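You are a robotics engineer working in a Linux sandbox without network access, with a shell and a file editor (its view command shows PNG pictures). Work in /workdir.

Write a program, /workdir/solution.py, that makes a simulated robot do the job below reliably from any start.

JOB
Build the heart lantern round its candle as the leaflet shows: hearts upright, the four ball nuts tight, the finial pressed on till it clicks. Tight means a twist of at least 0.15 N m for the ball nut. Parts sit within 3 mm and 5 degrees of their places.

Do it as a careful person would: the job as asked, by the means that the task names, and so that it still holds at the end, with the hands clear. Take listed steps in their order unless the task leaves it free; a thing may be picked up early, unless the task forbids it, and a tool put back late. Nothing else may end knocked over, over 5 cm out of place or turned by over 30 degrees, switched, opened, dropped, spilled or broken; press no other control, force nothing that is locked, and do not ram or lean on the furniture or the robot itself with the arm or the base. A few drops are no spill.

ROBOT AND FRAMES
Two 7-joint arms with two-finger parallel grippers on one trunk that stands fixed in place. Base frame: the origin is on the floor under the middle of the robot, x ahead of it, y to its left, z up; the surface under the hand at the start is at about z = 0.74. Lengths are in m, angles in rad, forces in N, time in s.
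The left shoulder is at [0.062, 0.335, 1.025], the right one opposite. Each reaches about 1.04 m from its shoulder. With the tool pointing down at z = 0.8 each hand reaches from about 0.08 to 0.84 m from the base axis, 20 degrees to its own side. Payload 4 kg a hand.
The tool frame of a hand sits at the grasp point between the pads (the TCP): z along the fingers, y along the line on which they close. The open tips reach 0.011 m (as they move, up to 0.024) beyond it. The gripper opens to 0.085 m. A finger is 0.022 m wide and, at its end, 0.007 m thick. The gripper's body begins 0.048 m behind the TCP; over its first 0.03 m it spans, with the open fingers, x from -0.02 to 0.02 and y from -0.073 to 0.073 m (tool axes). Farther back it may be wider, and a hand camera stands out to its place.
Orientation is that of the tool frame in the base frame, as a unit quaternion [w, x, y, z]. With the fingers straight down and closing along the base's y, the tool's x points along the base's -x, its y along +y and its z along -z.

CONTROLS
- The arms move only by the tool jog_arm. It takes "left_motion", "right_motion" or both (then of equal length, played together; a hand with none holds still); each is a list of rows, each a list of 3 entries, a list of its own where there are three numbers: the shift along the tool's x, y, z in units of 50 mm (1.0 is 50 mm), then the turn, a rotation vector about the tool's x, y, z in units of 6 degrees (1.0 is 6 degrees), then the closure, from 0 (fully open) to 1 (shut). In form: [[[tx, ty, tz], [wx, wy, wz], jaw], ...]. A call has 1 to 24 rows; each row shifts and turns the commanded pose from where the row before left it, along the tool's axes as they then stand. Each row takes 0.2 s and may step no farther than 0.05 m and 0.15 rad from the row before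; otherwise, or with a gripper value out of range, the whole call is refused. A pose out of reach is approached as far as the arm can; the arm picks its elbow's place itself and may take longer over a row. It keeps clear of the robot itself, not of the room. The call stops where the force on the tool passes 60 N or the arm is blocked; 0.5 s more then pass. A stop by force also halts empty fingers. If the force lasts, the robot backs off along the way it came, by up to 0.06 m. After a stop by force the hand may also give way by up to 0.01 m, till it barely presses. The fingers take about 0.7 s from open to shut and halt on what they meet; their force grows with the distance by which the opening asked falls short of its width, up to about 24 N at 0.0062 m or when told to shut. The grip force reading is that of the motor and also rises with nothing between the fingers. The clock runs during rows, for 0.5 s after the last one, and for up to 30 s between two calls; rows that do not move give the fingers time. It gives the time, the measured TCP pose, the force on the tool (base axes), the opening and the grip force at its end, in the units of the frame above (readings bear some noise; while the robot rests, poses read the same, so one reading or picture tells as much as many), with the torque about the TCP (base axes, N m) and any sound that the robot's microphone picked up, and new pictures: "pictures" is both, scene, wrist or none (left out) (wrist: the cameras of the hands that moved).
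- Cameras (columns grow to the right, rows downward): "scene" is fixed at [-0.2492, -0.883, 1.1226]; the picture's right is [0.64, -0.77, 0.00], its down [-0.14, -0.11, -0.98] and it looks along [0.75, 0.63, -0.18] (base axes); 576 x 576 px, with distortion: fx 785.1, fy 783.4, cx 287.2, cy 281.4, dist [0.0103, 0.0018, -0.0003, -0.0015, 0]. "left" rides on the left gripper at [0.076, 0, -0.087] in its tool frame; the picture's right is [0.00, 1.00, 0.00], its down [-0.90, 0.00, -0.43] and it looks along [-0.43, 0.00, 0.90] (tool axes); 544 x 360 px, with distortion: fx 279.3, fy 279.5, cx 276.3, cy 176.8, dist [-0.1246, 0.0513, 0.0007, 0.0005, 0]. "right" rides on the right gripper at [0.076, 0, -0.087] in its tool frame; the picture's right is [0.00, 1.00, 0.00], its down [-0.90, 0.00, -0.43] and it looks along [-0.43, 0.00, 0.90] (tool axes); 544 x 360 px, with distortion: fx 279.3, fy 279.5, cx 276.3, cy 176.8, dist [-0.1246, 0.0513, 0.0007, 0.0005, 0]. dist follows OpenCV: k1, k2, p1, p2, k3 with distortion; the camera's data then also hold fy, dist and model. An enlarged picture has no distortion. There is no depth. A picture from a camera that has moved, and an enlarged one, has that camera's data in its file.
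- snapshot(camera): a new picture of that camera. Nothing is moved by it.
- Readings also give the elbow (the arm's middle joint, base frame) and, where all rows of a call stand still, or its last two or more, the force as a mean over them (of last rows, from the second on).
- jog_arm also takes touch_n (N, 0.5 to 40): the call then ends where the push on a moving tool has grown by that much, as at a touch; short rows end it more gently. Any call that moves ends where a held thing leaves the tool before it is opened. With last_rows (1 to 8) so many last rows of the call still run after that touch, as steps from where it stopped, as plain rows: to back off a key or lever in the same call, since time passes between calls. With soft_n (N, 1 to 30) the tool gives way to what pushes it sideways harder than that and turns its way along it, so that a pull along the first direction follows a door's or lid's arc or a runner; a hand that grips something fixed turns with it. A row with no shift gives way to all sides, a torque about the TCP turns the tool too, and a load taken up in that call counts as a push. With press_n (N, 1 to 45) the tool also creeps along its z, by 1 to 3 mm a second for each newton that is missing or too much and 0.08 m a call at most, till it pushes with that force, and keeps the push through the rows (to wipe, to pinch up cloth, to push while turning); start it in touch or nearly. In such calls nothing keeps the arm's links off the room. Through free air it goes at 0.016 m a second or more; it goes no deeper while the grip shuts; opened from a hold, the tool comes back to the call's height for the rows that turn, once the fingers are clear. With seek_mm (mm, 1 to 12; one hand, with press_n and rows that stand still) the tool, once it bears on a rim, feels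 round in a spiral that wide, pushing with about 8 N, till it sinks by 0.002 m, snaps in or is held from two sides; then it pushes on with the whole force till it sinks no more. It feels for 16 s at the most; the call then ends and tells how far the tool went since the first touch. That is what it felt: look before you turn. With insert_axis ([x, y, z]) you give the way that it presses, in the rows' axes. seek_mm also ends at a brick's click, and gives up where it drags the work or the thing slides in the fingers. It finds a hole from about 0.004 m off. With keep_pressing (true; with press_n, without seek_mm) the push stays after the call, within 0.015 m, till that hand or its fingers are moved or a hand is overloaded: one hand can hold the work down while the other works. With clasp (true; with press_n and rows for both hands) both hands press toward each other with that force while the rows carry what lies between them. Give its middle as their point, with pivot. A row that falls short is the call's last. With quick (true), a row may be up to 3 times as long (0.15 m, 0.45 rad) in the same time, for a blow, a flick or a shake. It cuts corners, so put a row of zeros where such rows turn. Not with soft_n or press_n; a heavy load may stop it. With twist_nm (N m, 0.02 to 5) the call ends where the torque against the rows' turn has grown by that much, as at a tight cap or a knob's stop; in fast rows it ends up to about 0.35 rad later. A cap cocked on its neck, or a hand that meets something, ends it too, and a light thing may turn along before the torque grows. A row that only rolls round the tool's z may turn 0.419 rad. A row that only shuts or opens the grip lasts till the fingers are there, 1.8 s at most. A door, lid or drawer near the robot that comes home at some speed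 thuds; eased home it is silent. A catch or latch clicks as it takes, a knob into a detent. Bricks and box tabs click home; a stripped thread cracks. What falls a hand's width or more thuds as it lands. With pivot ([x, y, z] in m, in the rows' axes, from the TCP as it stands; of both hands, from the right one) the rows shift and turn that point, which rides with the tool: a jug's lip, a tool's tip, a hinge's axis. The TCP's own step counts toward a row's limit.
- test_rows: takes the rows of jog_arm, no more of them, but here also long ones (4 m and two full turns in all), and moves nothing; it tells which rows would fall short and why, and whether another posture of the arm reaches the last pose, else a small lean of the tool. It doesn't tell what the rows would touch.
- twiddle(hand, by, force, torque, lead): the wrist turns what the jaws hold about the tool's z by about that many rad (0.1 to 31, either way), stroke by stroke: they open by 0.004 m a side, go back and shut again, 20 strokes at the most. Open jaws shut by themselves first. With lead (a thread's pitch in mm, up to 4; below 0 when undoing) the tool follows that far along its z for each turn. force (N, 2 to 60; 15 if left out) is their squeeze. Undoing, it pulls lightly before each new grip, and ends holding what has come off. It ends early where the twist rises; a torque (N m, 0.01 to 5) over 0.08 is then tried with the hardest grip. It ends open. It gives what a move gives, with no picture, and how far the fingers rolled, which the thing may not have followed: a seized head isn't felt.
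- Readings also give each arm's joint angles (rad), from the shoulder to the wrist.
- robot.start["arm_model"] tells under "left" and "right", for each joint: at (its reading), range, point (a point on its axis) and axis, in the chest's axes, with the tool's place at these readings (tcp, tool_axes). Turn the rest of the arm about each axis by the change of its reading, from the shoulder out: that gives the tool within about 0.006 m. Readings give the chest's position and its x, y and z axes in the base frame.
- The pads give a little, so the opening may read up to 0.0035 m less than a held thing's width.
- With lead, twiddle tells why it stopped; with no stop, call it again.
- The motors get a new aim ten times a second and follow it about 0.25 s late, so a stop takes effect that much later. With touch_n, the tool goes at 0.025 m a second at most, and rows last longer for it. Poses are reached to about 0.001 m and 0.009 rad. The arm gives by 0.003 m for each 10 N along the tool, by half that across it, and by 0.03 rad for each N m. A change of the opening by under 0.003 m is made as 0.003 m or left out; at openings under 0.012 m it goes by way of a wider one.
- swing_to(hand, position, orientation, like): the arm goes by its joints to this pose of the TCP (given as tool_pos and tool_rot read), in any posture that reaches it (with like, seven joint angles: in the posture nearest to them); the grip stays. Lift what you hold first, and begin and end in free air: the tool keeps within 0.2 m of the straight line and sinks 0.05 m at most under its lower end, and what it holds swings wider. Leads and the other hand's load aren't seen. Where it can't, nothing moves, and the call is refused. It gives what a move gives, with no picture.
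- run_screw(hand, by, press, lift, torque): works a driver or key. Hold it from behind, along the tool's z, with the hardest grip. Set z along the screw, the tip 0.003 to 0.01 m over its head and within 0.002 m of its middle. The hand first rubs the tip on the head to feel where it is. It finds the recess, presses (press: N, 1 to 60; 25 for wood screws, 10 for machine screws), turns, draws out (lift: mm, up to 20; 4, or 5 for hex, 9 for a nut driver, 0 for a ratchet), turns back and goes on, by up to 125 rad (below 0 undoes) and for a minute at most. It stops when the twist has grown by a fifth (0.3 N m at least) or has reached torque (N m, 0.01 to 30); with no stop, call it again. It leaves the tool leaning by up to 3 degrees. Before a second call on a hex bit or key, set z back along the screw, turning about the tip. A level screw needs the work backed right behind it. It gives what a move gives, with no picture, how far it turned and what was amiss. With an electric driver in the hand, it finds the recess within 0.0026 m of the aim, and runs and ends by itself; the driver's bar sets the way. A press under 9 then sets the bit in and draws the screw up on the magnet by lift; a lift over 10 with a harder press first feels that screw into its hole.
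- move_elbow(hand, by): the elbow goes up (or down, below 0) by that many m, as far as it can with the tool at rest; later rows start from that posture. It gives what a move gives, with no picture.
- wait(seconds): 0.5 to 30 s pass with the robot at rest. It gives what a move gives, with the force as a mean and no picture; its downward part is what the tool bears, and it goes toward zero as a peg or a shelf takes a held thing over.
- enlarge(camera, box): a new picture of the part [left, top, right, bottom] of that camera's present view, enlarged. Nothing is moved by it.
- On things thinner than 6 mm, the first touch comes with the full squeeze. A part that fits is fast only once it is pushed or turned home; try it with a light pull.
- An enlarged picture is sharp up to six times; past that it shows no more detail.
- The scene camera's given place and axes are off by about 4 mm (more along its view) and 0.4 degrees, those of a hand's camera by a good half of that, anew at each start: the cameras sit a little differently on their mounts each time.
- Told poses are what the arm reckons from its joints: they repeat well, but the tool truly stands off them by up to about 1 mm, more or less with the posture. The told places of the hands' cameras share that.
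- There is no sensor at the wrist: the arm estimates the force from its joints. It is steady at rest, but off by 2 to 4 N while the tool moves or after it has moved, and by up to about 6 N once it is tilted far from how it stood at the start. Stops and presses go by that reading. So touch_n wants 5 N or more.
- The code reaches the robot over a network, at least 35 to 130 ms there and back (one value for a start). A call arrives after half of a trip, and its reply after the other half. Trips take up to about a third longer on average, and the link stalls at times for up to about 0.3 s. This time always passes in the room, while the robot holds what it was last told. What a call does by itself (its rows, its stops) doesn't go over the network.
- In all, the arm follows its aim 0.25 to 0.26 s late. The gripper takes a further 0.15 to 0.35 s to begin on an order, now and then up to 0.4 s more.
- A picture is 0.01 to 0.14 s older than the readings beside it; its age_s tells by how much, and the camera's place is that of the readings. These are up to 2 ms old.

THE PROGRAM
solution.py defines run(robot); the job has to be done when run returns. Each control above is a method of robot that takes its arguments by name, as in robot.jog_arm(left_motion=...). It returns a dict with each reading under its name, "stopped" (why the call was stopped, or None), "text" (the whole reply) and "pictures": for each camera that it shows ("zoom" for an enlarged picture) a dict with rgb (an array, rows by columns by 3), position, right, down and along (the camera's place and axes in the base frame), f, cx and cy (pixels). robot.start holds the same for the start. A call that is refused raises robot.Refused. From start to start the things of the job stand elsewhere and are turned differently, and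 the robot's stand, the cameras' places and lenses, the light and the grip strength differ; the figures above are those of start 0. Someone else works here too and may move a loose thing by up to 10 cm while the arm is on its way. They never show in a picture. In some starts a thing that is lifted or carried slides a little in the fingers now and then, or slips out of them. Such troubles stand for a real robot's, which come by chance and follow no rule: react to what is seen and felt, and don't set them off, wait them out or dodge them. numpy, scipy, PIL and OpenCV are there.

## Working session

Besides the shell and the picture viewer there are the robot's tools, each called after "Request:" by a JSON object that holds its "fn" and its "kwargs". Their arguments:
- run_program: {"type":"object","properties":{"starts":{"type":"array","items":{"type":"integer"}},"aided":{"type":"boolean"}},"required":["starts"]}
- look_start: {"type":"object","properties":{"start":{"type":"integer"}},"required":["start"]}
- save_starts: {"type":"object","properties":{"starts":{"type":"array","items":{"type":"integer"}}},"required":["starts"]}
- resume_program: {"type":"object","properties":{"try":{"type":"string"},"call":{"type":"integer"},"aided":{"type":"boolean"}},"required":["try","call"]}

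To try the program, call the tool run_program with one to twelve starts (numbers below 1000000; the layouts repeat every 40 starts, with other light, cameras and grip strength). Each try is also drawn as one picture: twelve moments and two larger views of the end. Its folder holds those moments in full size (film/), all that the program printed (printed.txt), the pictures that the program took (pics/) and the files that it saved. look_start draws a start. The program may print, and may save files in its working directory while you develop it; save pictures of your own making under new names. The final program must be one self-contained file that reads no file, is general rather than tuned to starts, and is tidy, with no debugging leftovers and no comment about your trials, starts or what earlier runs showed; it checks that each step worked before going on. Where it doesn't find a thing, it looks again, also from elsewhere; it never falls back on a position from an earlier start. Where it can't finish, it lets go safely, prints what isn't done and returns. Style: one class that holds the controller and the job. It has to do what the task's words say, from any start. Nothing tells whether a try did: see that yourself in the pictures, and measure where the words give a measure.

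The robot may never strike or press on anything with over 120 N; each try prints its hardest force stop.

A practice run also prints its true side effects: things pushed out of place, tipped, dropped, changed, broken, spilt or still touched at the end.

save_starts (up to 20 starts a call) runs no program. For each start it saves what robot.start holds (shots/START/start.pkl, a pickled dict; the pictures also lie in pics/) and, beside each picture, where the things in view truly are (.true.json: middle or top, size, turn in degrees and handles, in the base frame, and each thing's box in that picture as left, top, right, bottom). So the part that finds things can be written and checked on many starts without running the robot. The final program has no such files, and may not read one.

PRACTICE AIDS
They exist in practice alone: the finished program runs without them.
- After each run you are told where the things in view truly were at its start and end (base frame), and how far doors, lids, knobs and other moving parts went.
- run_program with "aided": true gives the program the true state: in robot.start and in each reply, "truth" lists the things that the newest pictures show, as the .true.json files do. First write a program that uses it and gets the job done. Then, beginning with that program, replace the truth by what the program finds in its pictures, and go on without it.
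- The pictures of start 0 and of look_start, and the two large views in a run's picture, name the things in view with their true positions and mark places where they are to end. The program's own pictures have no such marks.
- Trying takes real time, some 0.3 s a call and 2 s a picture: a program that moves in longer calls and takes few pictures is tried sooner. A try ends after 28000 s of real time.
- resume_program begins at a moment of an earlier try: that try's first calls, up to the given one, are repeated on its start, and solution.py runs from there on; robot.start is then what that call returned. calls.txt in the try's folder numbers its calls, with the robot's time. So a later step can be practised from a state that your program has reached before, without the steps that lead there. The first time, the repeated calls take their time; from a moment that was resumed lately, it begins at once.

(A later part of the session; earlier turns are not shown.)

Request:
{"fn": "run_program", "kwargs": {"starts": [80,81,82,83,84,85,86,87,88,89,90,91]}}

```text
start 80: the program ran to its end; ended at 1511 s after 645 calls; force stops 0; side effects: none; picture: runs/032_start80/film.png
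truly, at the start (base frame, m): lantern base middle [0.653, -0.019, 0.749], turned 92.0 degrees; corner post middle [0.776, 0.36, 0.821], turned -103.0 degrees; red heart panel middle [0.773, -0.226, 0.807], turned -86.0 degrees; corner post middle [0.763, 0.303, 0.821], turned -103.0 degrees; pink heart panel middle [0.781, -0.354, 0.807], turned -86.0 degrees; corner post middle [0.749, 0.247, 0.821], turned -103.0 degrees; red heart panel middle [0.726, -0.357, 0.807], turned -86.0 degrees; corner post middle [0.736, 0.19, 0.821], turned -103.0 degrees; pink heart panel middle [0.718, -0.229, 0.807], turned -86.0 degrees; gold candle cup middle [0.663, 0.296, 0.769], turned -103.0 degrees; battery pillar candle middle [0.733, 0.108, 0.784], turned 85.0 degrees; lantern roof middle [0.59, -0.301, 0.787], turned -86.0 degrees; ball nut middle [0.668, 0.399, 0.766], turned 154.0 degrees; ball nut middle [0.533, 0.002, 0.751], turned 50.0 degrees; ball nut middle [0.654, 0.163, 0.751], turned 180.0 degrees; ball nut middle [0.8, 0.398, 0.751], turned -169.0 degrees
truly, at the end (base frame, m): lantern base middle [0.535, -0.001, 0.749], turned 90.0 degrees; corner post middle [0.479, 0.054, 0.824], turned 90.0 degrees; red heart panel middle [0.48, 0.0, 0.822], turned -89.0 degrees; corner post middle [0.589, 0.055, 0.825], turned -2.0 degrees; pink heart panel middle [0.533, 0.055, 0.822], turned -180.0 degrees; corner post middle [0.59, -0.055, 0.825], turned -93.0 degrees; red heart panel middle [0.589, -0.001, 0.822], turned 91.0 degrees; corner post middle [0.48, -0.056, 0.824], turned 177.0 degrees; pink heart panel middle [0.535, -0.056, 0.822], turned 1.0 degrees; gold candle cup middle [0.535, -0.001, 0.759], turned -164.0 degrees; battery pillar candle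 middle [0.535, -0.002, 0.793], turned 87.0 degrees; lantern roof middle [0.534, -0.001, 0.905], turned -90.0 degrees; ball nut middle [0.589, 0.055, 0.908], turned -49.0 degrees; ball nut middle [0.589, -0.055, 0.907], turned -177.0 degrees; ball nut middle [0.48, -0.056, 0.907], turned -6.0 degrees; ball nut middle [0.8, 0.398, 0.751], turned -169.0 degrees
  TROUBLE #60 the base wasn't found | <module>>run>stretch>attempt>survey
  TROUBLE #118 the base wasn't found | <module>>run>stretch>attempt>survey
  fit5 spot #171 (559.1,94.1,747.0) y-22.0 t87.7 d [0. 0. 0.] q0.00
  TROUBLE #171 the finial isn't where it was | put_aside>shift>take>grasp>spot
  RECOVERED finial #172-187 (560.0,95.0,747.0) y-40.0 t87.7 -> (511.9,143.5,747.6) y-35.4 t87.7
  SIGHT #273 candle [-1.6 -1.   6.6] 1.6deg q0.98
  SIGHT #409 pink panel [-0.1  0.   8.9] 0.0deg q0.96
  SIGHT #431 pink panel [-0.4 -0.1  6.5] 0.2deg q0.95
  TROUBLE #575 a nut didn't run down its stud | <module>>run>stretch>attempt>fit_nut
  TROUBLE #642 the nut wasn't found again | attempt>regroup>regroup>recover>recover
GAVE UP in nut 3
== CKPT trouble call 645 t 1510.1 real 4861
== CKPT end call 645 t 1510.1 real 4861

start 81: the program ran to its end; ended at 1671 s after 564 calls; force stops 0; side effects: none; picture: runs/032_start81/film.png
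truly, at the start (base frame, m): lantern base middle [0.563, -0.055, 0.749], turned -108.0 degrees; corner post middle [0.651, 0.381, 0.821], turned -91.0 degrees; red heart panel middle [0.679, -0.27, 0.807], turned -93.0 degrees; corner post middle [0.65, 0.323, 0.821], turned -91.0 degrees; pink heart panel middle [0.672, -0.398, 0.807], turned -93.0 degrees; corner post middle [0.648, 0.265, 0.821], turned -91.0 degrees; red heart panel middle [0.617, -0.395, 0.807], turned -93.0 degrees; corner post middle [0.647, 0.207, 0.821], turned -91.0 degrees; pink heart panel middle [0.624, -0.268, 0.807], turned -93.0 degrees; gold candle cup middle [0.554, 0.296, 0.769], turned -91.0 degrees; battery pillar candle middle [0.556, 0.376, 0.799], turned -91.0 degrees; lantern roof middle [0.489, -0.325, 0.787], turned -93.0 degrees; ball nut middle [0.377, 0.24, 0.751], turned 86.0 degrees; ball nut middle [0.657, 0.459, 0.751], turned -107.0 degrees; ball nut middle [0.441, -0.03, 0.751], turned 80.0 degrees; ball nut middle [0.382, 0.05, 0.751], turned 29.0 degrees
truly, at the end (base frame, m): lantern base middle [0.493, 0.002, 0.749], turned -90.0 degrees; corner post middle [0.438, 0.057, 0.824], turned 86.0 degrees; red heart panel middle [0.438, 0.002, 0.822], turned -89.0 degrees; corner post middle [0.548, 0.057, 0.824], turned -3.0 degrees; pink heart panel middle [0.493, 0.057, 0.822], turned -179.0 degrees; corner post middle [0.548, -0.053, 0.824], turned -94.0 degrees; red heart panel middle [0.548, 0.002, 0.822], turned 91.0 degrees; corner post middle [0.438, -0.053, 0.824], turned 176.0 degrees; pink heart panel middle [0.493, -0.053, 0.822], turned 1.0 degrees; gold candle cup middle [0.493, 0.002, 0.759], turned -91.0 degrees; battery pillar candle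 middle [0.494, 0.002, 0.793], turned -121.0 degrees; lantern roof middle [0.493, 0.002, 0.905], turned -90.0 degrees; ball nut middle [0.549, -0.053, 0.907], turned 160.0 degrees; ball nut middle [0.438, 0.057, 0.907], turned -65.0 degrees; ball nut middle [0.438, -0.053, 0.907], turned 165.0 degrees; ball nut middle [0.548, 0.057, 0.907], turned 131.0 degrees
  SIGHT #152 post [-1.  -0.6  5.7] 0.6deg q0.89
  SIGHT #185 post [ 1. -0. 17.] 0.6deg q0.94
  SIGHT #232 red panel [-0.4 -0.1 19.9] 0.6deg q0.76
  SIGHT #282 pink panel [-0.3 -0.   7.7] 0.4deg q0.95
  #559 t1662 r  (493.4,2.5,959.5) y91.1 t0.5 F [-5.0, -3.6, 17.7] Mz 0.06 w13.7 q-0.2,0.8 {'press_n': 18}  {'heard': 'snap'}
DONE
== CKPT end call 564 t 1670.9 real 6832

start 82: the program ran to its end; ended at 1806 s after 647 calls; force stops 0; side effects: none; picture: runs/032_start82/film.png
truly, at the start (base frame, m): lantern base middle [0.515, -0.033, 0.749], turned -3.0 degrees; corner post middle [0.658, 0.382, 0.821], turned -91.0 degrees; red heart panel middle [0.657, -0.237, 0.807], turned -77.0 degrees; corner post middle [0.658, 0.324, 0.821], turned -91.0 degrees; pink heart panel middle [0.685, -0.362, 0.807], turned -77.0 degrees; corner post middle [0.657, 0.266, 0.821], turned -91.0 degrees; red heart panel middle [0.631, -0.374, 0.807], turned -77.0 degrees; corner post middle [0.656, 0.208, 0.821], turned -91.0 degrees; pink heart panel middle [0.604, -0.249, 0.807], turned -77.0 degrees; gold candle cup middle [0.562, 0.296, 0.769], turned -91.0 degrees; battery pillar candle middle [0.547, 0.091, 0.784], turned 142.0 degrees; lantern roof middle [0.489, -0.34, 0.787], turned -77.0 degrees; ball nut middle [0.613, 0.473, 0.751], turned -176.0 degrees; ball nut middle [0.696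, 0.078, 0.751], turned -69.0 degrees; ball nut middle [0.554, 0.373, 0.766], turned -88.0 degrees; ball nut middle [0.365, 0.171, 0.751], turned 138.0 degrees
truly, at the end (base frame, m): lantern base middle [0.492, 0.002, 0.749], turned -2.0 degrees; corner post middle [0.439, 0.058, 0.824], turned 85.0 degrees; red heart panel middle [0.437, 0.003, 0.822], turned 89.0 degrees; corner post middle [0.548, 0.056, 0.824], turned -5.0 degrees; pink heart panel middle [0.493, 0.057, 0.822], turned 179.0 degrees; corner post middle [0.545, -0.054, 0.824], turned -95.0 degrees; red heart panel middle [0.547, 0.0, 0.822], turned 89.0 degrees; corner post middle [0.435, -0.051, 0.825], turned 175.0 degrees; pink heart panel middle [0.49, -0.053, 0.822], turned -1.0 degrees; gold candle cup middle [0.493, 0.002, 0.759], turned -91.0 degrees; battery pillar candle middle [0.492, 0.002, 0.793], turned 111.0 degrees; lantern roof middle [0.491, 0.002, 0.905], turned -92.0 degrees; ball nut middle [0.439, 0.058, 0.907], turned -134.0 degrees; ball nut middle [0.545, -0.054, 0.907], turned 64.0 degrees; ball nut middle [0.548, 0.056, 0.907], turned -16.0 degrees; ball nut middle [0.435, -0.051, 0.907], turned -161.0 degrees
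  fit73 spot #313 (364.0,173.3,749.0) y0.0 t0.0 d [0. 0. 0.] q0.00
  TROUBLE #313 the nut isn't where it was | attempt>fit_nut>take>grasp>spot
  RECOVERED nut #314-329 (365.0,172.7,749.0) y0.0 t0.0 -> (388.3,103.0,749.1) y0.0 t0.0
  #577 t1690 l  (603.8,-99.3,951.8) y8.5 t20.1 F [2.4, 0.9, -1.7] Mz -0.09 w0.0 q-0.3,-0.7  STOP 16: the held thing left the tool {'heard': 'thud'}
  TROUBLE #577 the finial slipped from the fingers | carry>settle>travel>follow>check_hold
  RECOVERED finial #578-595 (604.0,-105.5,935.3) y-80.4 t89.3 -> (728.3,-109.7,747.4) y64.8 t87.7
  #642 t1797 r  (491.1,2.5,957.5) y89.4 t0.9 F [-5.5, -5.3, 18.0] Mz -0.01 w13.5 q-0.3,0.8 {'press_n': 18}  {'heard': 'snap'}
DONE
== CKPT end call 647 t 1805.6 real 7250

start 83: the program ran to its end; ended at 366 s after 253 calls; force stops 0; side effects: none; picture: runs/032_start83/film.png
truly, at the start (base frame, m): lantern base middle [0.636, 0.016, 0.749], turned -4.0 degrees; corner post middle [0.687, 0.491, 0.821], turned -81.0 degrees; red heart panel middle [0.736, -0.195, 0.807], turned -98.0 degrees; corner post middle [0.696, 0.434, 0.821], turned -81.0 degrees; pink heart panel middle [0.718, -0.322, 0.807], turned -98.0 degrees; corner post middle [0.705, 0.377, 0.821], turned -81.0 degrees; red heart panel middle [0.664, -0.315, 0.807], turned -98.0 degrees; corner post middle [0.714, 0.319, 0.821], turned -81.0 degrees; pink heart panel middle [0.682, -0.188, 0.807], turned -98.0 degrees; gold candle cup middle [0.607, 0.39, 0.769], turned -81.0 degrees; battery pillar candle middle [0.594, 0.469, 0.799], turned -81.0 degrees; lantern roof middle [0.542, -0.233, 0.787], turned -98.0 degrees; ball nut middle [0.46, 0.481, 0.766], turned 98.0 degrees; ball nut middle [0.44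, 0.085, 0.751], turned 136.0 degrees; ball nut middle [0.421, 0.21, 0.751], turned 12.0 degrees; ball nut middle [0.522, 0.111, 0.751], turned -144.0 degrees
truly, at the end (base frame, m): lantern base middle [0.497, 0.001, 0.749], turned 0.0 degrees; corner post middle [0.687, 0.491, 0.821], turned -81.0 degrees; red heart panel middle [0.736, -0.195, 0.807], turned -98.0 degrees; corner post middle [0.696, 0.434, 0.821], turned -81.0 degrees; pink heart panel middle [0.718, -0.322, 0.807], turned -98.0 degrees; corner post middle [0.689, 0.153, 0.749], turned -5.0 degrees; red heart panel middle [0.664, -0.315, 0.807], turned -98.0 degrees; corner post middle [0.442, -0.054, 0.824], turned 180.0 degrees; pink heart panel middle [0.682, -0.188, 0.807], turned -98.0 degrees; gold candle cup middle [0.498, 0.001, 0.759], turned -81.0 degrees; battery pillar candle middle [0.498, 0.0, 0.793], turned -144.0 degrees; lantern roof middle [0.542, -0.233, 0.787], turned -98.0 degrees; ball nut middle [0.46, 0.481, 0.766], turned 98.0 degrees; ball nut middle [0.509, 0.401, 0.766], turned 166.0 degrees; ball nut middle [0.421, 0.21, 0.751], turned 12.0 degrees; ball nut middle [0.52, 0.31, 0.766], turned -114.0 degrees
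  fit7 spot #75 (441.3,84.9,749.0) y0.0 t0.0 d [0. 0. 0.] q0.00
  TROUBLE #75 the nut isn't where it was | put_aside>shift>take>grasp>spot
  RECOVERED nut #76-91 (441.3,84.4,749.0) y0.0 t0.0 -> (499.9,23.9,749.8) y0.0 t0.0
  SIGHT #146 candle [-0.3  0.4 19.9] 1.1deg q0.99
  #177 t278 l  (658.3,238.3,1031.5) y-84.0 t0.4 F [-0.5, -0.5, 0.2] Mz 0.0 w0.0 q-0.3,1.2  STOP 4: the held thing left the tool {'heard': 'thud'}
  TROUBLE #177 the post slipped from the fingers | carry>settle>travel>follow>check_hold
  fit28 confirm #193 (574.4,138.8,752.3) y-0.6 t0.0 d [-0.  -0.8  0.3] q0.09
  TROUBLE #250 the post wasn't found again | attempt>regroup>regroup>recover>recover
GAVE UP in post 2
== CKPT trouble call 253 t 365.3 real 800
== CKPT end call 253 t 365.3 real 800

start 84: the program ran to its end; ended at 363 s after 232 calls; force stops 0; side effects: lantern panel is still touched; picture: runs/032_start84/film.png
truly, at the start (base frame, m): lantern base middle [0.559, -0.103, 0.749], turned -169.0 degrees; corner post middle [0.645, 0.337, 0.821], turned -90.0 degrees; red heart panel middle [0.673, -0.339, 0.807], turned -94.0 degrees; corner post middle [0.645, 0.279, 0.821], turned -90.0 degrees; pink heart panel middle [0.664, -0.466, 0.807], turned -94.0 degrees; corner post middle [0.645, 0.221, 0.821], turned -90.0 degrees; red heart panel middle [0.609, -0.462, 0.807], turned -94.0 degrees; corner post middle [0.645, 0.163, 0.821], turned -90.0 degrees; pink heart panel middle [0.619, -0.334, 0.807], turned -94.0 degrees; gold candle cup middle [0.55, 0.25, 0.769], turned -90.0 degrees; battery pillar candle middle [0.55, 0.33, 0.799], turned -90.0 degrees; lantern roof middle [0.482, -0.388, 0.787], turned -94.0 degrees; ball nut middle [0.45, 0.423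, 0.751], turned -118.0 degrees; ball nut middle [0.377, 0.381, 0.751], turned 28.0 degrees; ball nut middle [0.492, 0.104, 0.751], turned -57.0 degrees; ball nut middle [0.421, 0.003, 0.751], turned -136.0 degrees
truly, at the end (base frame, m): lantern base middle [0.496, -0.019, 0.749], turned 180.0 degrees; corner post middle [0.442, 0.037, 0.824], turned 90.0 degrees; red heart panel middle [0.673, -0.339, 0.807], turned -94.0 degrees; corner post middle [0.676, 0.01, 0.749], turned -92.0 degrees; pink heart panel middle [0.664, -0.466, 0.807], turned -94.0 degrees; corner post middle [0.551, -0.074, 0.824], turned -90.0 degrees; red heart panel middle [0.512, -0.042, 1.029], turned 86.0 degrees; corner post middle [0.441, -0.073, 0.824], turned 180.0 degrees; pink heart panel middle [0.619, -0.334, 0.807], turned -94.0 degrees; gold candle cup middle [0.497, -0.019, 0.759], turned -98.0 degrees; battery pillar candle middle [0.498, -0.019, 0.793], turned -128.0 degrees; lantern roof middle [0.482, -0.388, 0.787], turned -94.0 degrees; ball nut middle [0.45, 0.423, 0.751], turned -118.0 degrees; ball nut middle [0.377, 0.381, 0.751], turned 28.0 degrees; ball nut middle [0.456, 0.191, 0.766], turned 3.0 degrees; ball nut middle [0.456, 0.3, 0.766], turned -107.0 degrees
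7 rad)'}
  TROUBLE #217 the right hand didn't get to its place | fit_panel>find_grooves>carry>settle>travel
  #219 t356 r  (511.3,-42.4,1079.8) y85.9 t0.0 F [0.8, -0.1, 0.2] Mz -0.09 w3.9 q-0.3,0.8   {'right hand out of reach, approached as far as the arm can': 'row 1 (row 1: the arm would meet the other arm; short by 0.023 m and 0.105 rad)'}
  #220 t357 r  (511.3,-42.4,1079.7) y85.9 t0.0 F [0.8, -0.1, 0.1] Mz -0.09 w3.9 q-0.3,0.8   {'right hand out of reach, approached as far as the arm can': 'row 1 (row 1: the arm would meet the other arm; short by 0.023 m and 0.105 rad)'}
  TROUBLE #220 the right hand didn't get to its place | fit_panel>find_grooves>carry>settle>travel
  #222 t358 r  (511.3,-42.4,1079.8) y85.9 t0.0 F [0.8, -0.1, 0.2] Mz -0.09 w3.9 q-0.3,0.8   {'right hand out of reach, approached as far as the arm can': 'row 1 (row 1: the arm would meet the other arm; short by 0.023 m and 0.105 rad)'}
  #223 t359 r  (511.3,-42.4,1079.8) y85.9 t0.0 F [0.9, -0.2, 0.2] Mz -0.09 w3.9 q-0.3,0.8   {'right hand out of reach, approached as far as the arm can': 'row 1 (row 1: the arm would meet the other arm; short by 0.023 m and 0.105 rad)'}
  TROUBLE #223 the right hand didn't get to its place | fit_panel>find_grooves>carry>settle>travel
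  #225 t360 r  (511.3,-42.4,1079.8) y85.9 t0.0 F [0.9, -0.1, 0.2] Mz -0.1 w3.9 q-0.3,0.8   {'right hand out of reach, approached as far as the arm can': 'row 1 (row 1: the arm would meet the other arm; short by 0.023 m and 0.105 rad)'}
  #226 t361 r  (511.3,-42.4,1079.8) y85.9 t0.0 F [0.8, -0.1, 0.2] Mz -0.09 w3.9 q-0.3,0.8   {'right hand out of reach, approached as far as the arm can': 'row 1 (row 1: the arm would meet the other arm; short by 0.023 m and 0.105 rad)'}
  TROUBLE #226 the right hand didn't get to its place | fit_panel>find_grooves>carry>settle>travel
  #228 t362 r  (511.3,-42.4,1079.7) y85.9 t0.0 F [0.9, 0.0, 0.2] Mz -0.09 w3.9 q-0.3,0.8   {'right hand out of reach, approached as far as the arm can': 'row 1 (row 1: the arm would meet the other arm; short by 0.023 m and 0.105 rad)'}
  #229 t362 r  (511.3,-42.4,1079.8) y85.9 t0.0 F [0.8, -0.1, 0.2] Mz -0.1 w3.9 q-0.3,0.8   {'right hand out of reach, approached as far as the arm can': 'row 1 (row 1: the arm would meet the other arm; short by 0.023 m and 0.105 rad)'}
  TROUBLE #229 the right hand didn't get to its place | fit_panel>find_grooves>carry>settle>travel
GAVE UP in red panel 1
== CKPT trouble call 232 t 362.4 real 842
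== CKPT end call 232 t 362.4 real 842

start 85: the program ran to its end; ended at 1566 s after 953 calls; force stops 0; side effects: none; picture: runs/032_start85/film.png
truly, at the start (base frame, m): lantern base middle [0.589, -0.041, 0.749], turned -41.0 degrees; corner post middle [0.724, 0.391, 0.821], turned -91.0 degrees; red heart panel middle [0.745, -0.283, 0.807], turned -89.0 degrees; corner post middle [0.723, 0.333, 0.821], turned -91.0 degrees; pink heart panel middle [0.746, -0.411, 0.807], turned -89.0 degrees; corner post middle [0.722, 0.275, 0.821], turned -91.0 degrees; red heart panel middle [0.691, -0.412, 0.807], turned -89.0 degrees; corner post middle [0.72, 0.217, 0.821], turned -91.0 degrees; pink heart panel middle [0.69, -0.284, 0.807], turned -89.0 degrees; gold candle cup middle [0.627, 0.306, 0.769], turned -91.0 degrees; battery pillar candle middle [0.672, 0.122, 0.784], turned 83.0 degrees; lantern roof middle [0.558, -0.349, 0.787], turned -89.0 degrees; ball nut middle [0.65, 0.465, 0.751], turned 167.0 degrees; ball nut middle [0.42, 0.196, 0.751], turned 146.0 degrees; ball nut middle [0.424, 0.442, 0.751], turned 173.0 degrees; ball nut middle [0.424, 0.334, 0.751], turned 13.0 degrees
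truly, at the end (base frame, m): lantern base middle [0.491, -0.003, 0.749], turned 0.0 degrees; corner post middle [0.436, 0.052, 0.825], turned 90.0 degrees; red heart panel middle [0.436, -0.003, 0.822], turned -90.0 degrees; corner post middle [0.546, 0.052, 0.824], turned 0.0 degrees; pink heart panel middle [0.491, 0.052, 0.822], turned -180.0 degrees; corner post middle [0.546, -0.058, 0.825], turned -90.0 degrees; red heart panel middle [0.546, -0.002, 0.822], turned 90.0 degrees; corner post middle [0.436, -0.058, 0.824], turned 180.0 degrees; pink heart panel middle [0.491, -0.058, 0.822], turned 0.0 degrees; gold candle cup middle [0.491, -0.003, 0.759], turned -91.0 degrees; battery pillar candle middle [0.491, -0.003, 0.793], turned 53.0 degrees; lantern roof middle [0.491, -0.004, 0.905], turned -90.0 degrees; ball nut middle [0.653, 0.266, 0.765], turned -50.0 degrees; ball nut middle [0.424, 0.442, 0.751], turned 173.0 degrees; ball nut middle [0.552, 0.366, 0.766], turned 91.0 degrees; heart finial middle [0.515, 0.248, 0.762], turned 90.0 degrees
   {'hardest press of base, trunk or arm so far': '38 N', 'stops so far': 1}
  #937 t1547 l  (670.0,236.6,894.3) y98.3 t33.5 F [-0.2, -3.3, 0.8] Mz 0.18 w41.2 q0.7,-1.9   {'hardest press of base, trunk or arm so far': '38 N', 'stops so far': 1}
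  #938 t1548 l  (670.9,235.2,893.7) y105.4 t34.7 F [-0.6, -1.5, 1.0] Mz 0.13 w41.2 q0.7,-2.0   {'hardest press of base, trunk or arm so far': '38 N', 'stops so far': 1}
  #939 t1549 l  (671.2,234.8,831.6) y105.2 t35.0 F [-0.1, -2.3, 0.9] Mz 0.21 w41.2 q0.7,-2.0   {'hardest press of base, trunk or arm so far': '38 N', 'stops so far': 1}
  #941 t1551 l  (666.5,252.8,803.7) y105.2 t34.9 F [-0.6, -3.3, 0.5] Mz 0.13 w41.2 q0.7,-2.0   {'hardest press of base, trunk or arm so far': '38 N', 'stops so far': 1}
  #942 t1552 l  (662.3,267.1,782.7) y105.2 t35.0 F [-0.8, -1.3, 0.8] Mz 0.12 w41.2 q0.7,-2.0 {'touch_n': 8.0}  {'hardest press of base, trunk or arm so far': '38 N', 'stops so far': 1}
  #943 t1554 l  (662.3,267.0,782.8) y105.2 t35.0 F [-1.0, -1.3, 1.0] Mz 0.11 w23.5 q0.7,-2.0   {'hardest press of base, trunk or arm so far': '38 N', 'stops so far': 1}
  #944 t1555 l  (663.0,266.6,795.2) y105.3 t34.9 F [0.4, -3.2, 0.3] Mz 0.25 w23.5 q0.7,-2.0   {'hardest press of base, trunk or arm so far': '38 N', 'stops so far': 1}
  #945 t1556 l  (662.3,267.2,843.0) y105.2 t35.0 F [-0.7, -1.3, 0.6] Mz 0.24 w23.5 q0.7,-2.0   {'hardest press of base, trunk or arm so far': '38 N', 'stops so far': 1}
  #946 t1560 l  (664.5,290.2,843.5) y60.4 t35.4 F [-0.6, -0.9, 1.3] Mz 0.18 w23.5 q0.1,-0.8   {'hardest press of base, trunk or arm so far': '38 N', 'stops so far': 1}
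  #947 t1561 l  (664.7,289.5,802.8) y60.4 t35.2 F [0.3, -1.5, 1.6] Mz 0.09 w23.5 q0.1,-0.8   {'hardest press of base, trunk or arm so far': '38 N', 'stops so far': 1}
  #948 t1563 l  (664.7,289.8,784.0) y60.4 t35.2 F [1.2, -0.7, 1.3] Mz -0.03 w23.5 q0.1,-0.8 {'touch_n': 5} STOP 6: touch {'hardest press of base, trunk or arm so far': '38 N', 'stops so far': 1}
  #949 t1565 l  (664.7,289.8,784.0) y60.4 t35.2 F [1.4, -0.9, 0.9] Mz -0.04 w40.3 q0.1,-0.8   {'hardest press of base, trunk or arm so far': '38 N', 'stops so far': 1}
  #950 t1566 l  (679.6,315.4,824.1) y60.1 t34.6 F [-0.5, -1.8, 0.8] Mz 0.02 w40.3 q0.1,-0.9   {'hardest press of base, trunk or arm so far': '38 N', 'stops so far': 1}
  TROUBLE #950 a nut couldn't be stood on its flat | run>stretch>attempt>fit_nut>stand_up
GAVE UP in nut 1
== CKPT trouble call 953 t 1566.1 real 3355
== CKPT end call 953 t 1566.1 real 3355

start 86: the program ran to its end; ended at 1679 s after 559 calls; force stops 0; side effects: none; picture: runs/032_start86/film.png
truly, at the start (base frame, m): lantern base middle [0.51, 0.057, 0.749], turned 44.0 degrees; corner post middle [0.645, 0.437, 0.821], turned -90.0 degrees; red heart panel middle [0.662, -0.22, 0.807], turned -80.0 degrees; corner post middle [0.645, 0.379, 0.821], turned -90.0 degrees; pink heart panel middle [0.684, -0.346, 0.807], turned -80.0 degrees; corner post middle [0.645, 0.321, 0.821], turned -90.0 degrees; red heart panel middle [0.63, -0.356, 0.807], turned -80.0 degrees; corner post middle [0.645, 0.263, 0.821], turned -90.0 degrees; pink heart panel middle [0.608, -0.23, 0.807], turned -80.0 degrees; gold candle cup middle [0.55, 0.35, 0.769], turned -90.0 degrees; battery pillar candle middle [0.55, 0.43, 0.799], turned -90.0 degrees; lantern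 roof middle [0.489, -0.316, 0.787], turned -80.0 degrees; ball nut middle [0.383, 0.436, 0.751], turned -144.0 degrees; ball nut middle [0.639, 0.487, 0.751], turned 93.0 degrees; ball nut middle [0.37, 0.164, 0.751], turned 129.0 degrees; ball nut middle [0.494, 0.399, 0.766], turned 67.0 degrees
truly, at the end (base frame, m): lantern base middle [0.489, 0.014, 0.749], turned 89.0 degrees; corner post middle [0.435, 0.07, 0.824], turned 85.0 degrees; red heart panel middle [0.434, 0.015, 0.822], turned -90.0 degrees; corner post middle [0.545, 0.068, 0.824], turned -4.0 degrees; pink heart panel middle [0.49, 0.069, 0.822], turned 180.0 degrees; corner post middle [0.543, -0.042, 0.824], turned -94.0 degrees; red heart panel middle [0.544, 0.013, 0.822], turned 90.0 degrees; corner post middle [0.433, -0.04, 0.824], turned 176.0 degrees; pink heart panel middle [0.488, -0.041, 0.822], turned 0.0 degrees; gold candle cup middle [0.489, 0.013, 0.759], turned 179.0 degrees; battery pillar candle middle [0.49, 0.013, 0.793], turned -151.0 degrees; lantern roof middle [0.488, 0.014, 0.905], turned -91.0 degrees; ball nut middle [0.545, 0.068, 0.907], turned -78.0 degrees; ball nut middle [0.435, 0.07, 0.907], turned 57.0 degrees; ball nut middle [0.433, -0.04, 0.907], turned -144.0 degrees; ball nut middle [0.543, -0.042, 0.907], turned 119.0 degrees
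  fit81 spot #331 (492.5,398.2,764.0) y0.0 t0.0 d [0. 0. 0.] q0.00
  TROUBLE #331 the nut isn't where it was | attempt>fit_nut>take>grasp>spot
  RECOVERED nut #332-347 (493.0,397.7,764.0) y0.0 t0.0 -> (518.1,328.9,764.3) y0.0 t0.0
  #554 t1671 r  (488.3,12.2,958.3) y89.6 t0.7 F [-4.3, -5.2, 17.7] Mz 0.09 w13.7 q-0.2,0.8 {'press_n': 18}  {'heard': 'snap'}
DONE
== CKPT end call 559 t 1679.1 real 6791

start 87: the program ran to its end; ended at 3129 s after 1456 calls; force stops 0; side effects: none; picture: runs/032_start87/film.png
truly, at the start (base frame, m): lantern base middle [0.645, 0.076, 0.749], turned -1.0 degrees; corner post middle [0.726, 0.449, 0.821], turned -89.0 degrees; red heart panel middle [0.738, -0.191, 0.807], turned -91.0 degrees; corner post middle [0.727, 0.391, 0.821], turned -89.0 degrees; pink heart panel middle [0.734, -0.319, 0.807], turned -91.0 degrees; corner post middle [0.728, 0.333, 0.821], turned -89.0 degrees; red heart panel middle [0.679, -0.317, 0.807], turned -91.0 degrees; corner post middle [0.729, 0.275, 0.821], turned -89.0 degrees; pink heart panel middle [0.683, -0.19, 0.807], turned -91.0 degrees; gold candle cup middle [0.633, 0.36, 0.769], turned -89.0 degrees; battery pillar candle middle [0.632, 0.44, 0.799], turned -89.0 degrees; lantern roof middle [0.549, -0.25, 0.787], turned -91.0 degrees; ball nut middle [0.56, 0.509, 0.751], turned -13.0 degrees; ball nut middle [0.494, 0.376, 0.766], turned -33.0 degrees; ball nut middle [0.578, 0.436, 0.766], turned 143.0 degrees; ball nut middle [0.45, 0.305, 0.751], turned 74.0 degrees
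truly, at the end (base frame, m): lantern base middle [0.504, 0.001, 0.749], turned -2.0 degrees; corner post middle [0.451, 0.058, 0.824], turned 84.0 degrees; red heart panel middle [0.449, 0.003, 0.822], turned -91.0 degrees; corner post middle [0.561, 0.054, 0.824], turned -5.0 degrees; pink heart panel middle [0.505, 0.056, 0.822], turned 178.0 degrees; corner post middle [0.557, -0.056, 0.824], turned -95.0 degrees; red heart panel middle [0.559, -0.001, 0.822], turned -91.0 degrees; corner post middle [0.447, -0.052, 0.824], turned 175.0 degrees; pink heart panel middle [0.502, -0.054, 0.822], turned -1.0 degrees; gold candle cup middle [0.504, 0.001, 0.759], turned 179.0 degrees; battery pillar candle middle [0.504, 0.001, 0.793], turned -151.0 degrees; lantern roof middle [0.504, 0.0, 0.905], turned -92.0 degrees; ball nut middle [0.451, 0.058, 0.907], turned -22.0 degrees; ball nut middle [0.447, -0.052, 0.907], turned 9.0 degrees; ball nut middle [0.561, 0.054, 0.907], turned -161.0 degrees; ball nut middle [0.557, -0.056, 0.907], turned -40.0 degrees
4.0 t62.4 tilt 118 h 11.0
  EXAMINE #419 (654.2,359.9,766.3) y178.4 t64.2 tilt 116 h 11.2
  EXAMINE #444 (651.2,355.5,766.3) y154.7 t48.5 tilt 131 h 11.7
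  TROUBLE #458 a nut couldn't be stood on its flat | run>stretch>attempt>fit_nut>stand_up
  TROUBLE #496 the nut isn't where it was | fit_nut>stand_up>examine>examine>spot
  RECOVERED nut #497-512 (659.0,360.0,766.3) y180.0 t85.0 -> (636.5,355.5,766.6) y0.0 t0.0
  EXAMINE #523 (636.6,355.3,766.3) y18.3 t31.5 tilt 149 h 11.5
  EXAMINE #561 (656.4,363.9,766.3) y133.5 t62.7 tilt 117 h 11.9
  EXAMINE #589 (653.3,368.4,766.3) y-164.5 t68.1 tilt 112 h 11.6
  EXAMINE #615 (655.2,361.0,766.3) y-169.2 t65.3 tilt 115 h 11.6
  EXAMINE #640 (643.9,365.8,766.3) y-106.8 t33.5 tilt 147 h 11.8
  EXAMINE #666 (655.2,357.1,766.3) y-136.8 t65.7 tilt 114 h 11.6
  TROUBLE #679 a nut couldn't be stood on its flat | run>stretch>attempt>fit_nut>stand_up
  EXAMINE #692 (650.0,358.8,766.3) y-176.5 t26.8 tilt 153 h 11.5
  EXAMINE #732 (645.6,346.1,766.3) y-16.0 t12.0 tilt 168 h 11.6
  EXAMINE #774 (658.1,378.6,766.3) y48.9 t15.3 tilt 165 h 11.4
  EXAMINE #814 (648.5,362.7,766.3) y88.6 t61.1 tilt 119 h 11.4
  EXAMINE #840 (645.3,353.8,766.3) y126.3 t20.9 tilt 159 h 11.7
  EXAMINE #868 (654.7,353.0,766.3) y-117.4 t42.9 tilt 137 h 11.4
  TROUBLE #881 a nut couldn't be stood on its flat | run>stretch>attempt>fit_nut>stand_up
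  EXAMINE #895 (649.5,364.1,766.3) y155.8 t31.4 tilt 149 h 11.9
  EXAMINE #933 (639.6,366.0,766.3) y37.2 t47.8 tilt 132 h 11.7
  EXAMINE #972 (646.0,371.5,766.3) y-131.6 t29.7 tilt 150 h 11.8
  EXAMINE #998 (656.0,365.4,766.3) y133.5 t62.7 tilt 117 h 11.9
  EXAMINE #1024 (656.6,363.5,766.3) y-167.4 t72.6 tilt 107 h 11.7
  EXAMINE #1049 (651.9,365.8,766.3) y-153.9 t61.7 tilt 118 h 11.3
  TROUBLE #1062 a nut couldn't be stood on its flat | run>stretch>attempt>fit_nut>stand_up
  EXAMINE #1075 (654.8,360.0,766.3) y178.4 t64.2 tilt 116 h 11.1
  EXAMINE #1100 (654.2,360.3,766.3) y178.4 t64.2 tilt 116 h 11.1
  EXAMINE #1125 (647.8,352.8,766.3) y135.7 t32.5 tilt 147 h 11.7
  EXAMINE #1152 (651.8,366.4,766.3) y135.7 t32.5 tilt 147 h 11.7
  EXAMINE #1179 (649.7,360.3,766.3) y104.0 t57.4 tilt 123 h 11.2
  EXAMINE #1205 (659.6,359.1,766.3) y179.0 t82.8 tilt 97 h 11.9
  TROUBLE #1236 a nut couldn't be stood on its flat | run>stretch>attempt>fit_nut>stand_up
  #1451 t3121 r  (503.7,0.4,955.7) y87.9 t1.3 F [-4.7, -6.3, 17.4] Mz -0.1 w13.4 q-0.2,0.8 {'press_n': 18}  {'heard': 'snap'}
DONE
== CKPT end call 1456 t 3128.9 real 10246

start 88: the program ran to its end; ended at 1826 s after 613 calls; force stops 0; side effects: none; picture: runs/032_start88/film.png
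truly, at the start (base frame, m): lantern base middle [0.502, -0.105, 0.749], turned -175.0 degrees; corner post middle [0.645, 0.337, 0.821], turned -90.0 degrees; red heart panel middle [0.693, -0.312, 0.807], turned -89.0 degrees; corner post middle [0.645, 0.279, 0.821], turned -90.0 degrees; pink heart panel middle [0.695, -0.44, 0.807], turned -89.0 degrees; corner post middle [0.645, 0.221, 0.821], turned -90.0 degrees; red heart panel middle [0.64, -0.44, 0.807], turned -89.0 degrees; corner post middle [0.645, 0.163, 0.821], turned -90.0 degrees; pink heart panel middle [0.638, -0.312, 0.807], turned -89.0 degrees; gold candle cup middle [0.55, 0.25, 0.769], turned -90.0 degrees; battery pillar candle middle [0.55, 0.33, 0.799], turned -90.0 degrees; lantern roof middle [0.507, -0.378, 0.787], turned -89.0 degrees; ball nut middle [0.503, 0.105, 0.751], turned -136.0 degrees; ball nut middle [0.487, 0.299, 0.766], turned -108.0 degrees; ball nut middle [0.6, 0.092, 0.751], turned -140.0 degrees; ball nut middle [0.402, 0.415, 0.751], turned 16.0 degrees
truly, at the end (base frame, m): lantern base middle [0.488, -0.004, 0.749], turned 178.0 degrees; corner post middle [0.435, 0.053, 0.824], turned 84.0 degrees; red heart panel middle [0.433, -0.003, 0.822], turned -91.0 degrees; corner post middle [0.545, 0.049, 0.824], turned -6.0 degrees; pink heart panel middle [0.49, 0.051, 0.822], turned 179.0 degrees; corner post middle [0.541, -0.061, 0.824], turned -96.0 degrees; red heart panel middle [0.543, -0.006, 0.822], turned 89.0 degrees; corner post middle [0.431, -0.057, 0.824], turned 175.0 degrees; pink heart panel middle [0.486, -0.059, 0.822], turned -1.0 degrees; gold candle cup middle [0.488, -0.005, 0.759], turned -92.0 degrees; battery pillar candle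 middle [0.489, -0.005, 0.793], turned -122.0 degrees; lantern roof middle [0.488, -0.004, 0.905], turned -92.0 degrees; ball nut middle [0.435, 0.053, 0.907], turned 6.0 degrees; ball nut middle [0.431, -0.057, 0.907], turned -61.0 degrees; ball nut middle [0.545, 0.049, 0.907], turned -74.0 degrees; ball nut middle [0.541, -0.061, 0.907], turned 176.0 degrees
  #608 t1817 r  (488.5,-3.9,957.0) y89.5 t0.6 F [-6.9, -4.1, 18.1] Mz 0.04 w13.6 q-0.2,0.8 {'press_n': 18}  {'heard': 'snap'}
DONE
== CKPT end call 613 t 1825.6 real 7202

start 89: the program ran to its end; ended at 954 s after 498 calls; force stops 0; side effects: none; picture: runs/032_start89/film.png
truly, at the start (base frame, m): lantern base middle [0.551, -0.117, 0.749], turned 104.0 degrees; corner post middle [0.645, 0.287, 0.821], turned -90.0 degrees; red heart panel middle [0.691, -0.36, 0.807], turned -91.0 degrees; corner post middle [0.645, 0.229, 0.821], turned -90.0 degrees; pink heart panel middle [0.688, -0.487, 0.807], turned -91.0 degrees; corner post middle [0.645, 0.171, 0.821], turned -90.0 degrees; red heart panel middle [0.633, -0.486, 0.807], turned -91.0 degrees; corner post middle [0.645, 0.113, 0.821], turned -90.0 degrees; pink heart panel middle [0.636, -0.358, 0.807], turned -91.0 degrees; gold candle cup middle [0.55, 0.2, 0.769], turned -90.0 degrees; battery pillar candle middle [0.429, 0.032, 0.784], turned 157.0 degrees; lantern roof middle [0.502, -0.419, 0.787], turned -91.0 degrees; ball nut middle [0.727, 0.12, 0.751], turned 64.0 degrees; ball nut middle [0.579, 0.346, 0.751], turned -128.0 degrees; ball nut middle [0.671, 0.059, 0.751], turned -44.0 degrees; ball nut middle [0.386, 0.179, 0.751], turned 60.0 degrees
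truly, at the end (base frame, m): lantern base middle [0.495, -0.009, 0.749], turned 92.0 degrees; corner post middle [0.438, 0.044, 0.825], turned 92.0 degrees; red heart panel middle [0.44, -0.01, 0.822], turned 92.0 degrees; corner post middle [0.548, 0.047, 0.824], turned 2.0 degrees; pink heart panel middle [0.493, 0.046, 0.822], turned -179.0 degrees; corner post middle [0.551, -0.063, 0.825], turned -87.0 degrees; red heart panel middle [0.55, -0.007, 0.822], turned 92.0 degrees; corner post middle [0.442, -0.066, 0.824], turned 178.0 degrees; pink heart panel middle [0.497, -0.065, 0.822], turned 2.0 degrees; gold candle cup middle [0.494, -0.01, 0.759], turned -89.0 degrees; battery pillar candle middle [0.495, -0.01, 0.793], turned 159.0 degrees; lantern roof middle [0.495, -0.009, 0.905], turned -88.0 degrees; ball nut middle [0.727, 0.12, 0.751], turned 64.0 degrees; ball nut middle [0.579, 0.346, 0.751], turned -128.0 degrees; ball nut middle [0.442, -0.066, 0.907], turned 100.0 degrees; ball nut middle [0.507, -0.054, 0.906], turned -77.0 degrees
  fit8 spot #95 (559.6,-122.9,740.0) y14.2 t0.0 d [ 0.5 -0.9  0. ] q0.06
  TROUBLE #95 the base isn't where it was | stretch>attempt>place_base>grasp>spot
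  RECOVERED base #96-111 (550.7,-117.2,740.0) y13.9 t0.0 -> (514.5,-168.6,740.3) y14.0 t0.0
  TROUBLE #428 a nut didn't run down its stud | <module>>run>stretch>attempt>fit_nut
  TROUBLE #495 the nut wasn't found again | attempt>regroup>regroup>recover>recover
GAVE UP in nut 2
== CKPT trouble call 498 t 952.9 real 2760
== CKPT end call 498 t 952.9 real 2760

start 90: the program ran to its end; ended at 1882 s after 923 calls; force stops 0; side effects: none; picture: runs/032_start90/film.png
truly, at the start (base frame, m): lantern base middle [0.67, -0.092, 0.749], turned 94.0 degrees; corner post middle [0.717, 0.356, 0.821], turned -94.0 degrees; red heart panel middle [0.783, -0.323, 0.807], turned -90.0 degrees; corner post middle [0.713, 0.298, 0.821], turned -94.0 degrees; pink heart panel middle [0.783, -0.451, 0.807], turned -90.0 degrees; corner post middle [0.709, 0.241, 0.821], turned -94.0 degrees; red heart panel middle [0.728, -0.451, 0.807], turned -90.0 degrees; corner post middle [0.704, 0.183, 0.821], turned -94.0 degrees; pink heart panel middle [0.728, -0.323, 0.807], turned -90.0 degrees; gold candle cup middle [0.616, 0.277, 0.769], turned -94.0 degrees; battery pillar candle middle [0.622, 0.356, 0.799], turned -94.0 degrees; lantern roof middle [0.596, -0.386, 0.787], turned -90.0 degrees; ball nut middle [0.512, 0.03, 0.751], turned 121.0 degrees; ball nut middle [0.746, 0.112, 0.751], turned -149.0 degrees; ball nut middle [0.806, 0.354, 0.751], turned -107.0 degrees; ball nut middle [0.506, 0.429, 0.751], turned 88.0 degrees
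truly, at the end (base frame, m): lantern base middle [0.53, 0.001, 0.749], turned 89.0 degrees; corner post middle [0.476, 0.057, 0.824], turned 87.0 degrees; red heart panel middle [0.475, 0.003, 0.822], turned -91.0 degrees; corner post middle [0.586, 0.055, 0.824], turned -1.0 degrees; pink heart panel middle [0.53, 0.056, 0.822], turned 179.0 degrees; corner post middle [0.584, -0.055, 0.825], turned -95.0 degrees; red heart panel middle [0.585, 0.001, 0.822], turned 89.0 degrees; corner post middle [0.474, -0.053, 0.825], turned 175.0 degrees; pink heart panel middle [0.528, -0.054, 0.822], turned 0.0 degrees; gold candle cup middle [0.531, 0.001, 0.759], turned -96.0 degrees; battery pillar candle middle [0.531, 0.0, 0.793], turned -126.0 degrees; lantern roof middle [0.53, 0.0, 0.905], turned -91.0 degrees; ball nut middle [0.583, -0.055, 0.907], turned -121.0 degrees; ball nut middle [0.474, -0.053, 0.907], turned -37.0 degrees; ball nut middle [0.806, 0.354, 0.751], turned -107.0 degrees; ball nut middle [0.634, 0.329, 0.765], turned 17.0 degrees
) y-44.0 t24.8 F [-1.7, -1.0, 1.7] Mz -0.15 w40.3 q-0.7,0.8  STOP 4: the arm was blocked (upper arm on something outside) {'the left upper arm leant on something, up to 64 N': '', 'hardest press of base, trunk or arm so far': '69 N', 'stops so far': 3}
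  TROUBLE #905 the left hand was stopped on its way | tumble>take>grasp>settle>travel
  #907 t1858 l  (635.1,328.9,845.2) y-120.9 t0.1 F [-1.1, -0.4, -0.1] Mz -0.19 w40.3 q-0.8,1.7   {'hardest press of base, trunk or arm so far': '69 N', 'stops so far': 3}
  #908 t1860 l move_elbow (634.5,328.9,844.9) y-120.8 t0.1 F [-0.1, -1.2, -0.2] Mz -0.2 w40.3 q-0.2,2.0 {'by': 0.2}  {'hardest press of base, trunk or arm so far': '69 N', 'stops so far': 3}
  #909 t1862 l  (634.6,328.9,836.1) y-120.8 t0.1 F [-1.0, -0.8, 0.2] Mz -0.17 w40.3 q-0.2,2.0   {'hardest press of base, trunk or arm so far': '69 N', 'stops so far': 3}
  #912 t1863 l  (634.7,328.8,836.0) y-120.8 t0.1 F [-1.0, -0.8, 0.3] Mz -0.18 w40.3 q-0.2,2.0   {'hardest press of base, trunk or arm so far': '69 N', 'stops so far': 3}
  #913 t1867 l  (634.7,328.4,836.2) y-0.9 t0.3 F [-1.0, -0.6, -0.4] Mz -0.47 w40.3 q0.3,0.2   {'hardest press of base, trunk or arm so far': '69 N', 'stops so far': 3}
  #915 t1871 l  (635.1,328.9,836.6) y119.5 t0.4 F [0.0, 0.8, -1.0] Mz -0.45 w40.3 q0.8,-1.6   {'hardest press of base, trunk or arm so far': '69 N', 'stops so far': 3}
  #916 t1873 l move_elbow (634.7,328.7,836.6) y119.5 t0.2 F [-0.8, -0.4, -0.6] Mz -0.4 w40.3 q0.2,-1.9 {'by': 0.2}  {'hardest press of base, trunk or arm so far': '69 N', 'stops so far': 3}
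  EXAMINE #917 (634.6,329.0,766.3) y123.3 t30.6 tilt 149 h 12.4
  #918 t1875 l  (635.1,328.7,838.4) y119.5 t0.3 F [-0.9, -0.1, -0.7] Mz -0.36 w40.3 q0.2,-1.9   {'hardest press of base, trunk or arm so far': '69 N', 'stops so far': 3}
  #919 t1880 l  (619.3,347.4,842.2) y-30.9 t23.1 F [-0.7, 1.2, 0.4] Mz -0.33 w40.3 q-0.8,0.5   {'the left upper arm leant on something, up to 36 N': '', 'hardest press of base, trunk or arm so far': '69 N', 'stops so far': 3}
  #920 t1882 l  (618.9,342.6,845.2) y-34.3 t23.3 F [-0.2, 0.8, 0.4] Mz -0.15 w40.3 q-0.7,0.6  STOP 2: the arm was blocked (upper arm on something outside) {'the left upper arm leant on something, up to 69 N': '', 'hardest press of base, trunk or arm so far': '69 N', 'stops so far': 4}
  TROUBLE #920 the left hand was stopped on its way | tumble>take>grasp>settle>travel
GAVE UP in nut 3
== CKPT trouble call 923 t 1882.0 real 5074
== CKPT end call 923 t 1882.0 real 5074

start 91: the program ran to its end; ended at 560 s after 378 calls; force stops 0; side effects: none; picture: runs/032_start91/film.png
truly, at the start (base frame, m): lantern base middle [0.57, -0.121, 0.749], turned -77.0 degrees; corner post middle [0.712, 0.335, 0.821], turned -85.0 degrees; red heart panel middle [0.77, -0.296, 0.807], turned -83.0 degrees; corner post middle [0.717, 0.277, 0.821], turned -85.0 degrees; pink heart panel middle [0.786, -0.423, 0.807], turned -83.0 degrees; corner post middle [0.722, 0.22, 0.821], turned -85.0 degrees; red heart panel middle [0.731, -0.43, 0.807], turned -83.0 degrees; corner post middle [0.727, 0.162, 0.821], turned -85.0 degrees; pink heart panel middle [0.715, -0.303, 0.807], turned -83.0 degrees; gold candle cup middle [0.625, 0.24, 0.769], turned -85.0 degrees; battery pillar candle middle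 [0.618, 0.32, 0.799], turned -85.0 degrees; lantern roof middle [0.592, -0.382, 0.787], turned -83.0 degrees; ball nut middle [0.642, 0.415, 0.751], turned -20.0 degrees; ball nut middle [0.809, 0.191, 0.751], turned -96.0 degrees; ball nut middle [0.668, 0.389, 0.75], turned -137.0 degrees; ball nut middle [0.499, 0.051, 0.751], turned 156.0 degrees
truly, at the end (base frame, m): lantern base middle [0.529, -0.001, 0.749], turned -90.0 degrees; corner post middle [0.474, 0.054, 0.824], turned 90.0 degrees; red heart panel middle [0.474, 0.0, 0.822], turned 90.0 degrees; corner post middle [0.584, 0.054, 0.824], turned 0.0 degrees; pink heart panel middle [0.786, -0.423, 0.807], turned -83.0 degrees; corner post middle [0.584, -0.056, 0.824], turned -92.0 degrees; red heart panel middle [0.584, -0.001, 0.822], turned 91.0 degrees; corner post middle [0.474, -0.056, 0.824], turned 179.0 degrees; pink heart panel middle [0.783, -0.294, 0.772], turned -82.0 degrees; gold candle cup middle [0.529, -0.001, 0.759], turned -86.0 degrees; battery pillar candle middle [0.528, 0.0, 0.793], turned -115.0 degrees; lantern roof middle [0.592, -0.382, 0.787], turned -83.0 degrees; ball nut middle [0.642, 0.415, 0.751], turned -20.0 degrees; ball nut middle [0.809, 0.191, 0.751], turned -96.0 degrees; ball nut middle [0.668, 0.389, 0.75], turned -137.0 degrees; ball nut middle [0.529, 0.269, 0.766], turned -175.0 degrees
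  fit7 spot #80 (584.2,-131.8,740.0) y14.9 t0.0 d [2.7 0.4 0. ] q0.04
  TROUBLE #80 the base isn't where it was | stretch>attempt>place_base>grasp>spot
  RECOVERED base #81-96 (570.7,-120.2,740.0) y13.2 t0.0 -> (646.0,-150.3,739.7) y14.6 t0.0
  SIGHT #240 red panel [-0.5  0.1  5.6] 0.2deg q0.94
  #285 t448 r  (715.6,-302.0,1014.9) y-83.0 t1.0 F [0.9, -0.4, -0.3] Mz -0.09 w0.0 q0.5,-1.4  STOP 4: the held thing left the tool 
  TROUBLE #285 the pink panel slipped from the fingers | carry>settle>travel>follow>check_hold
  RECOVERED pink panel #286-301 (721.8,-302.0,900.6) y-83.1 t3.0 -> (785.6,-423.0,741.1) y-82.7 t0.0
  fit58 spot #304 (786.8,-421.8,741.1) y-81.7 t0.0 d [0. 0. 0.] q0.00
  TROUBLE #304 the pink panel isn't where it was | attempt>fit_panel>take>grasp>spot
  fit59 confirm #320 (786.4,-422.7,743.0) y-82.9 t0.0 d [-0.2  0.3 -0. ] q0.36
  TROUBLE #375 the pink panel wasn't found again | attempt>regroup>regroup>recover>recover
GAVE UP in pink panel 1
== CKPT trouble call 378 t 558.6 real 1282
== CKPT end call 378 t 558.6 real 1282
```

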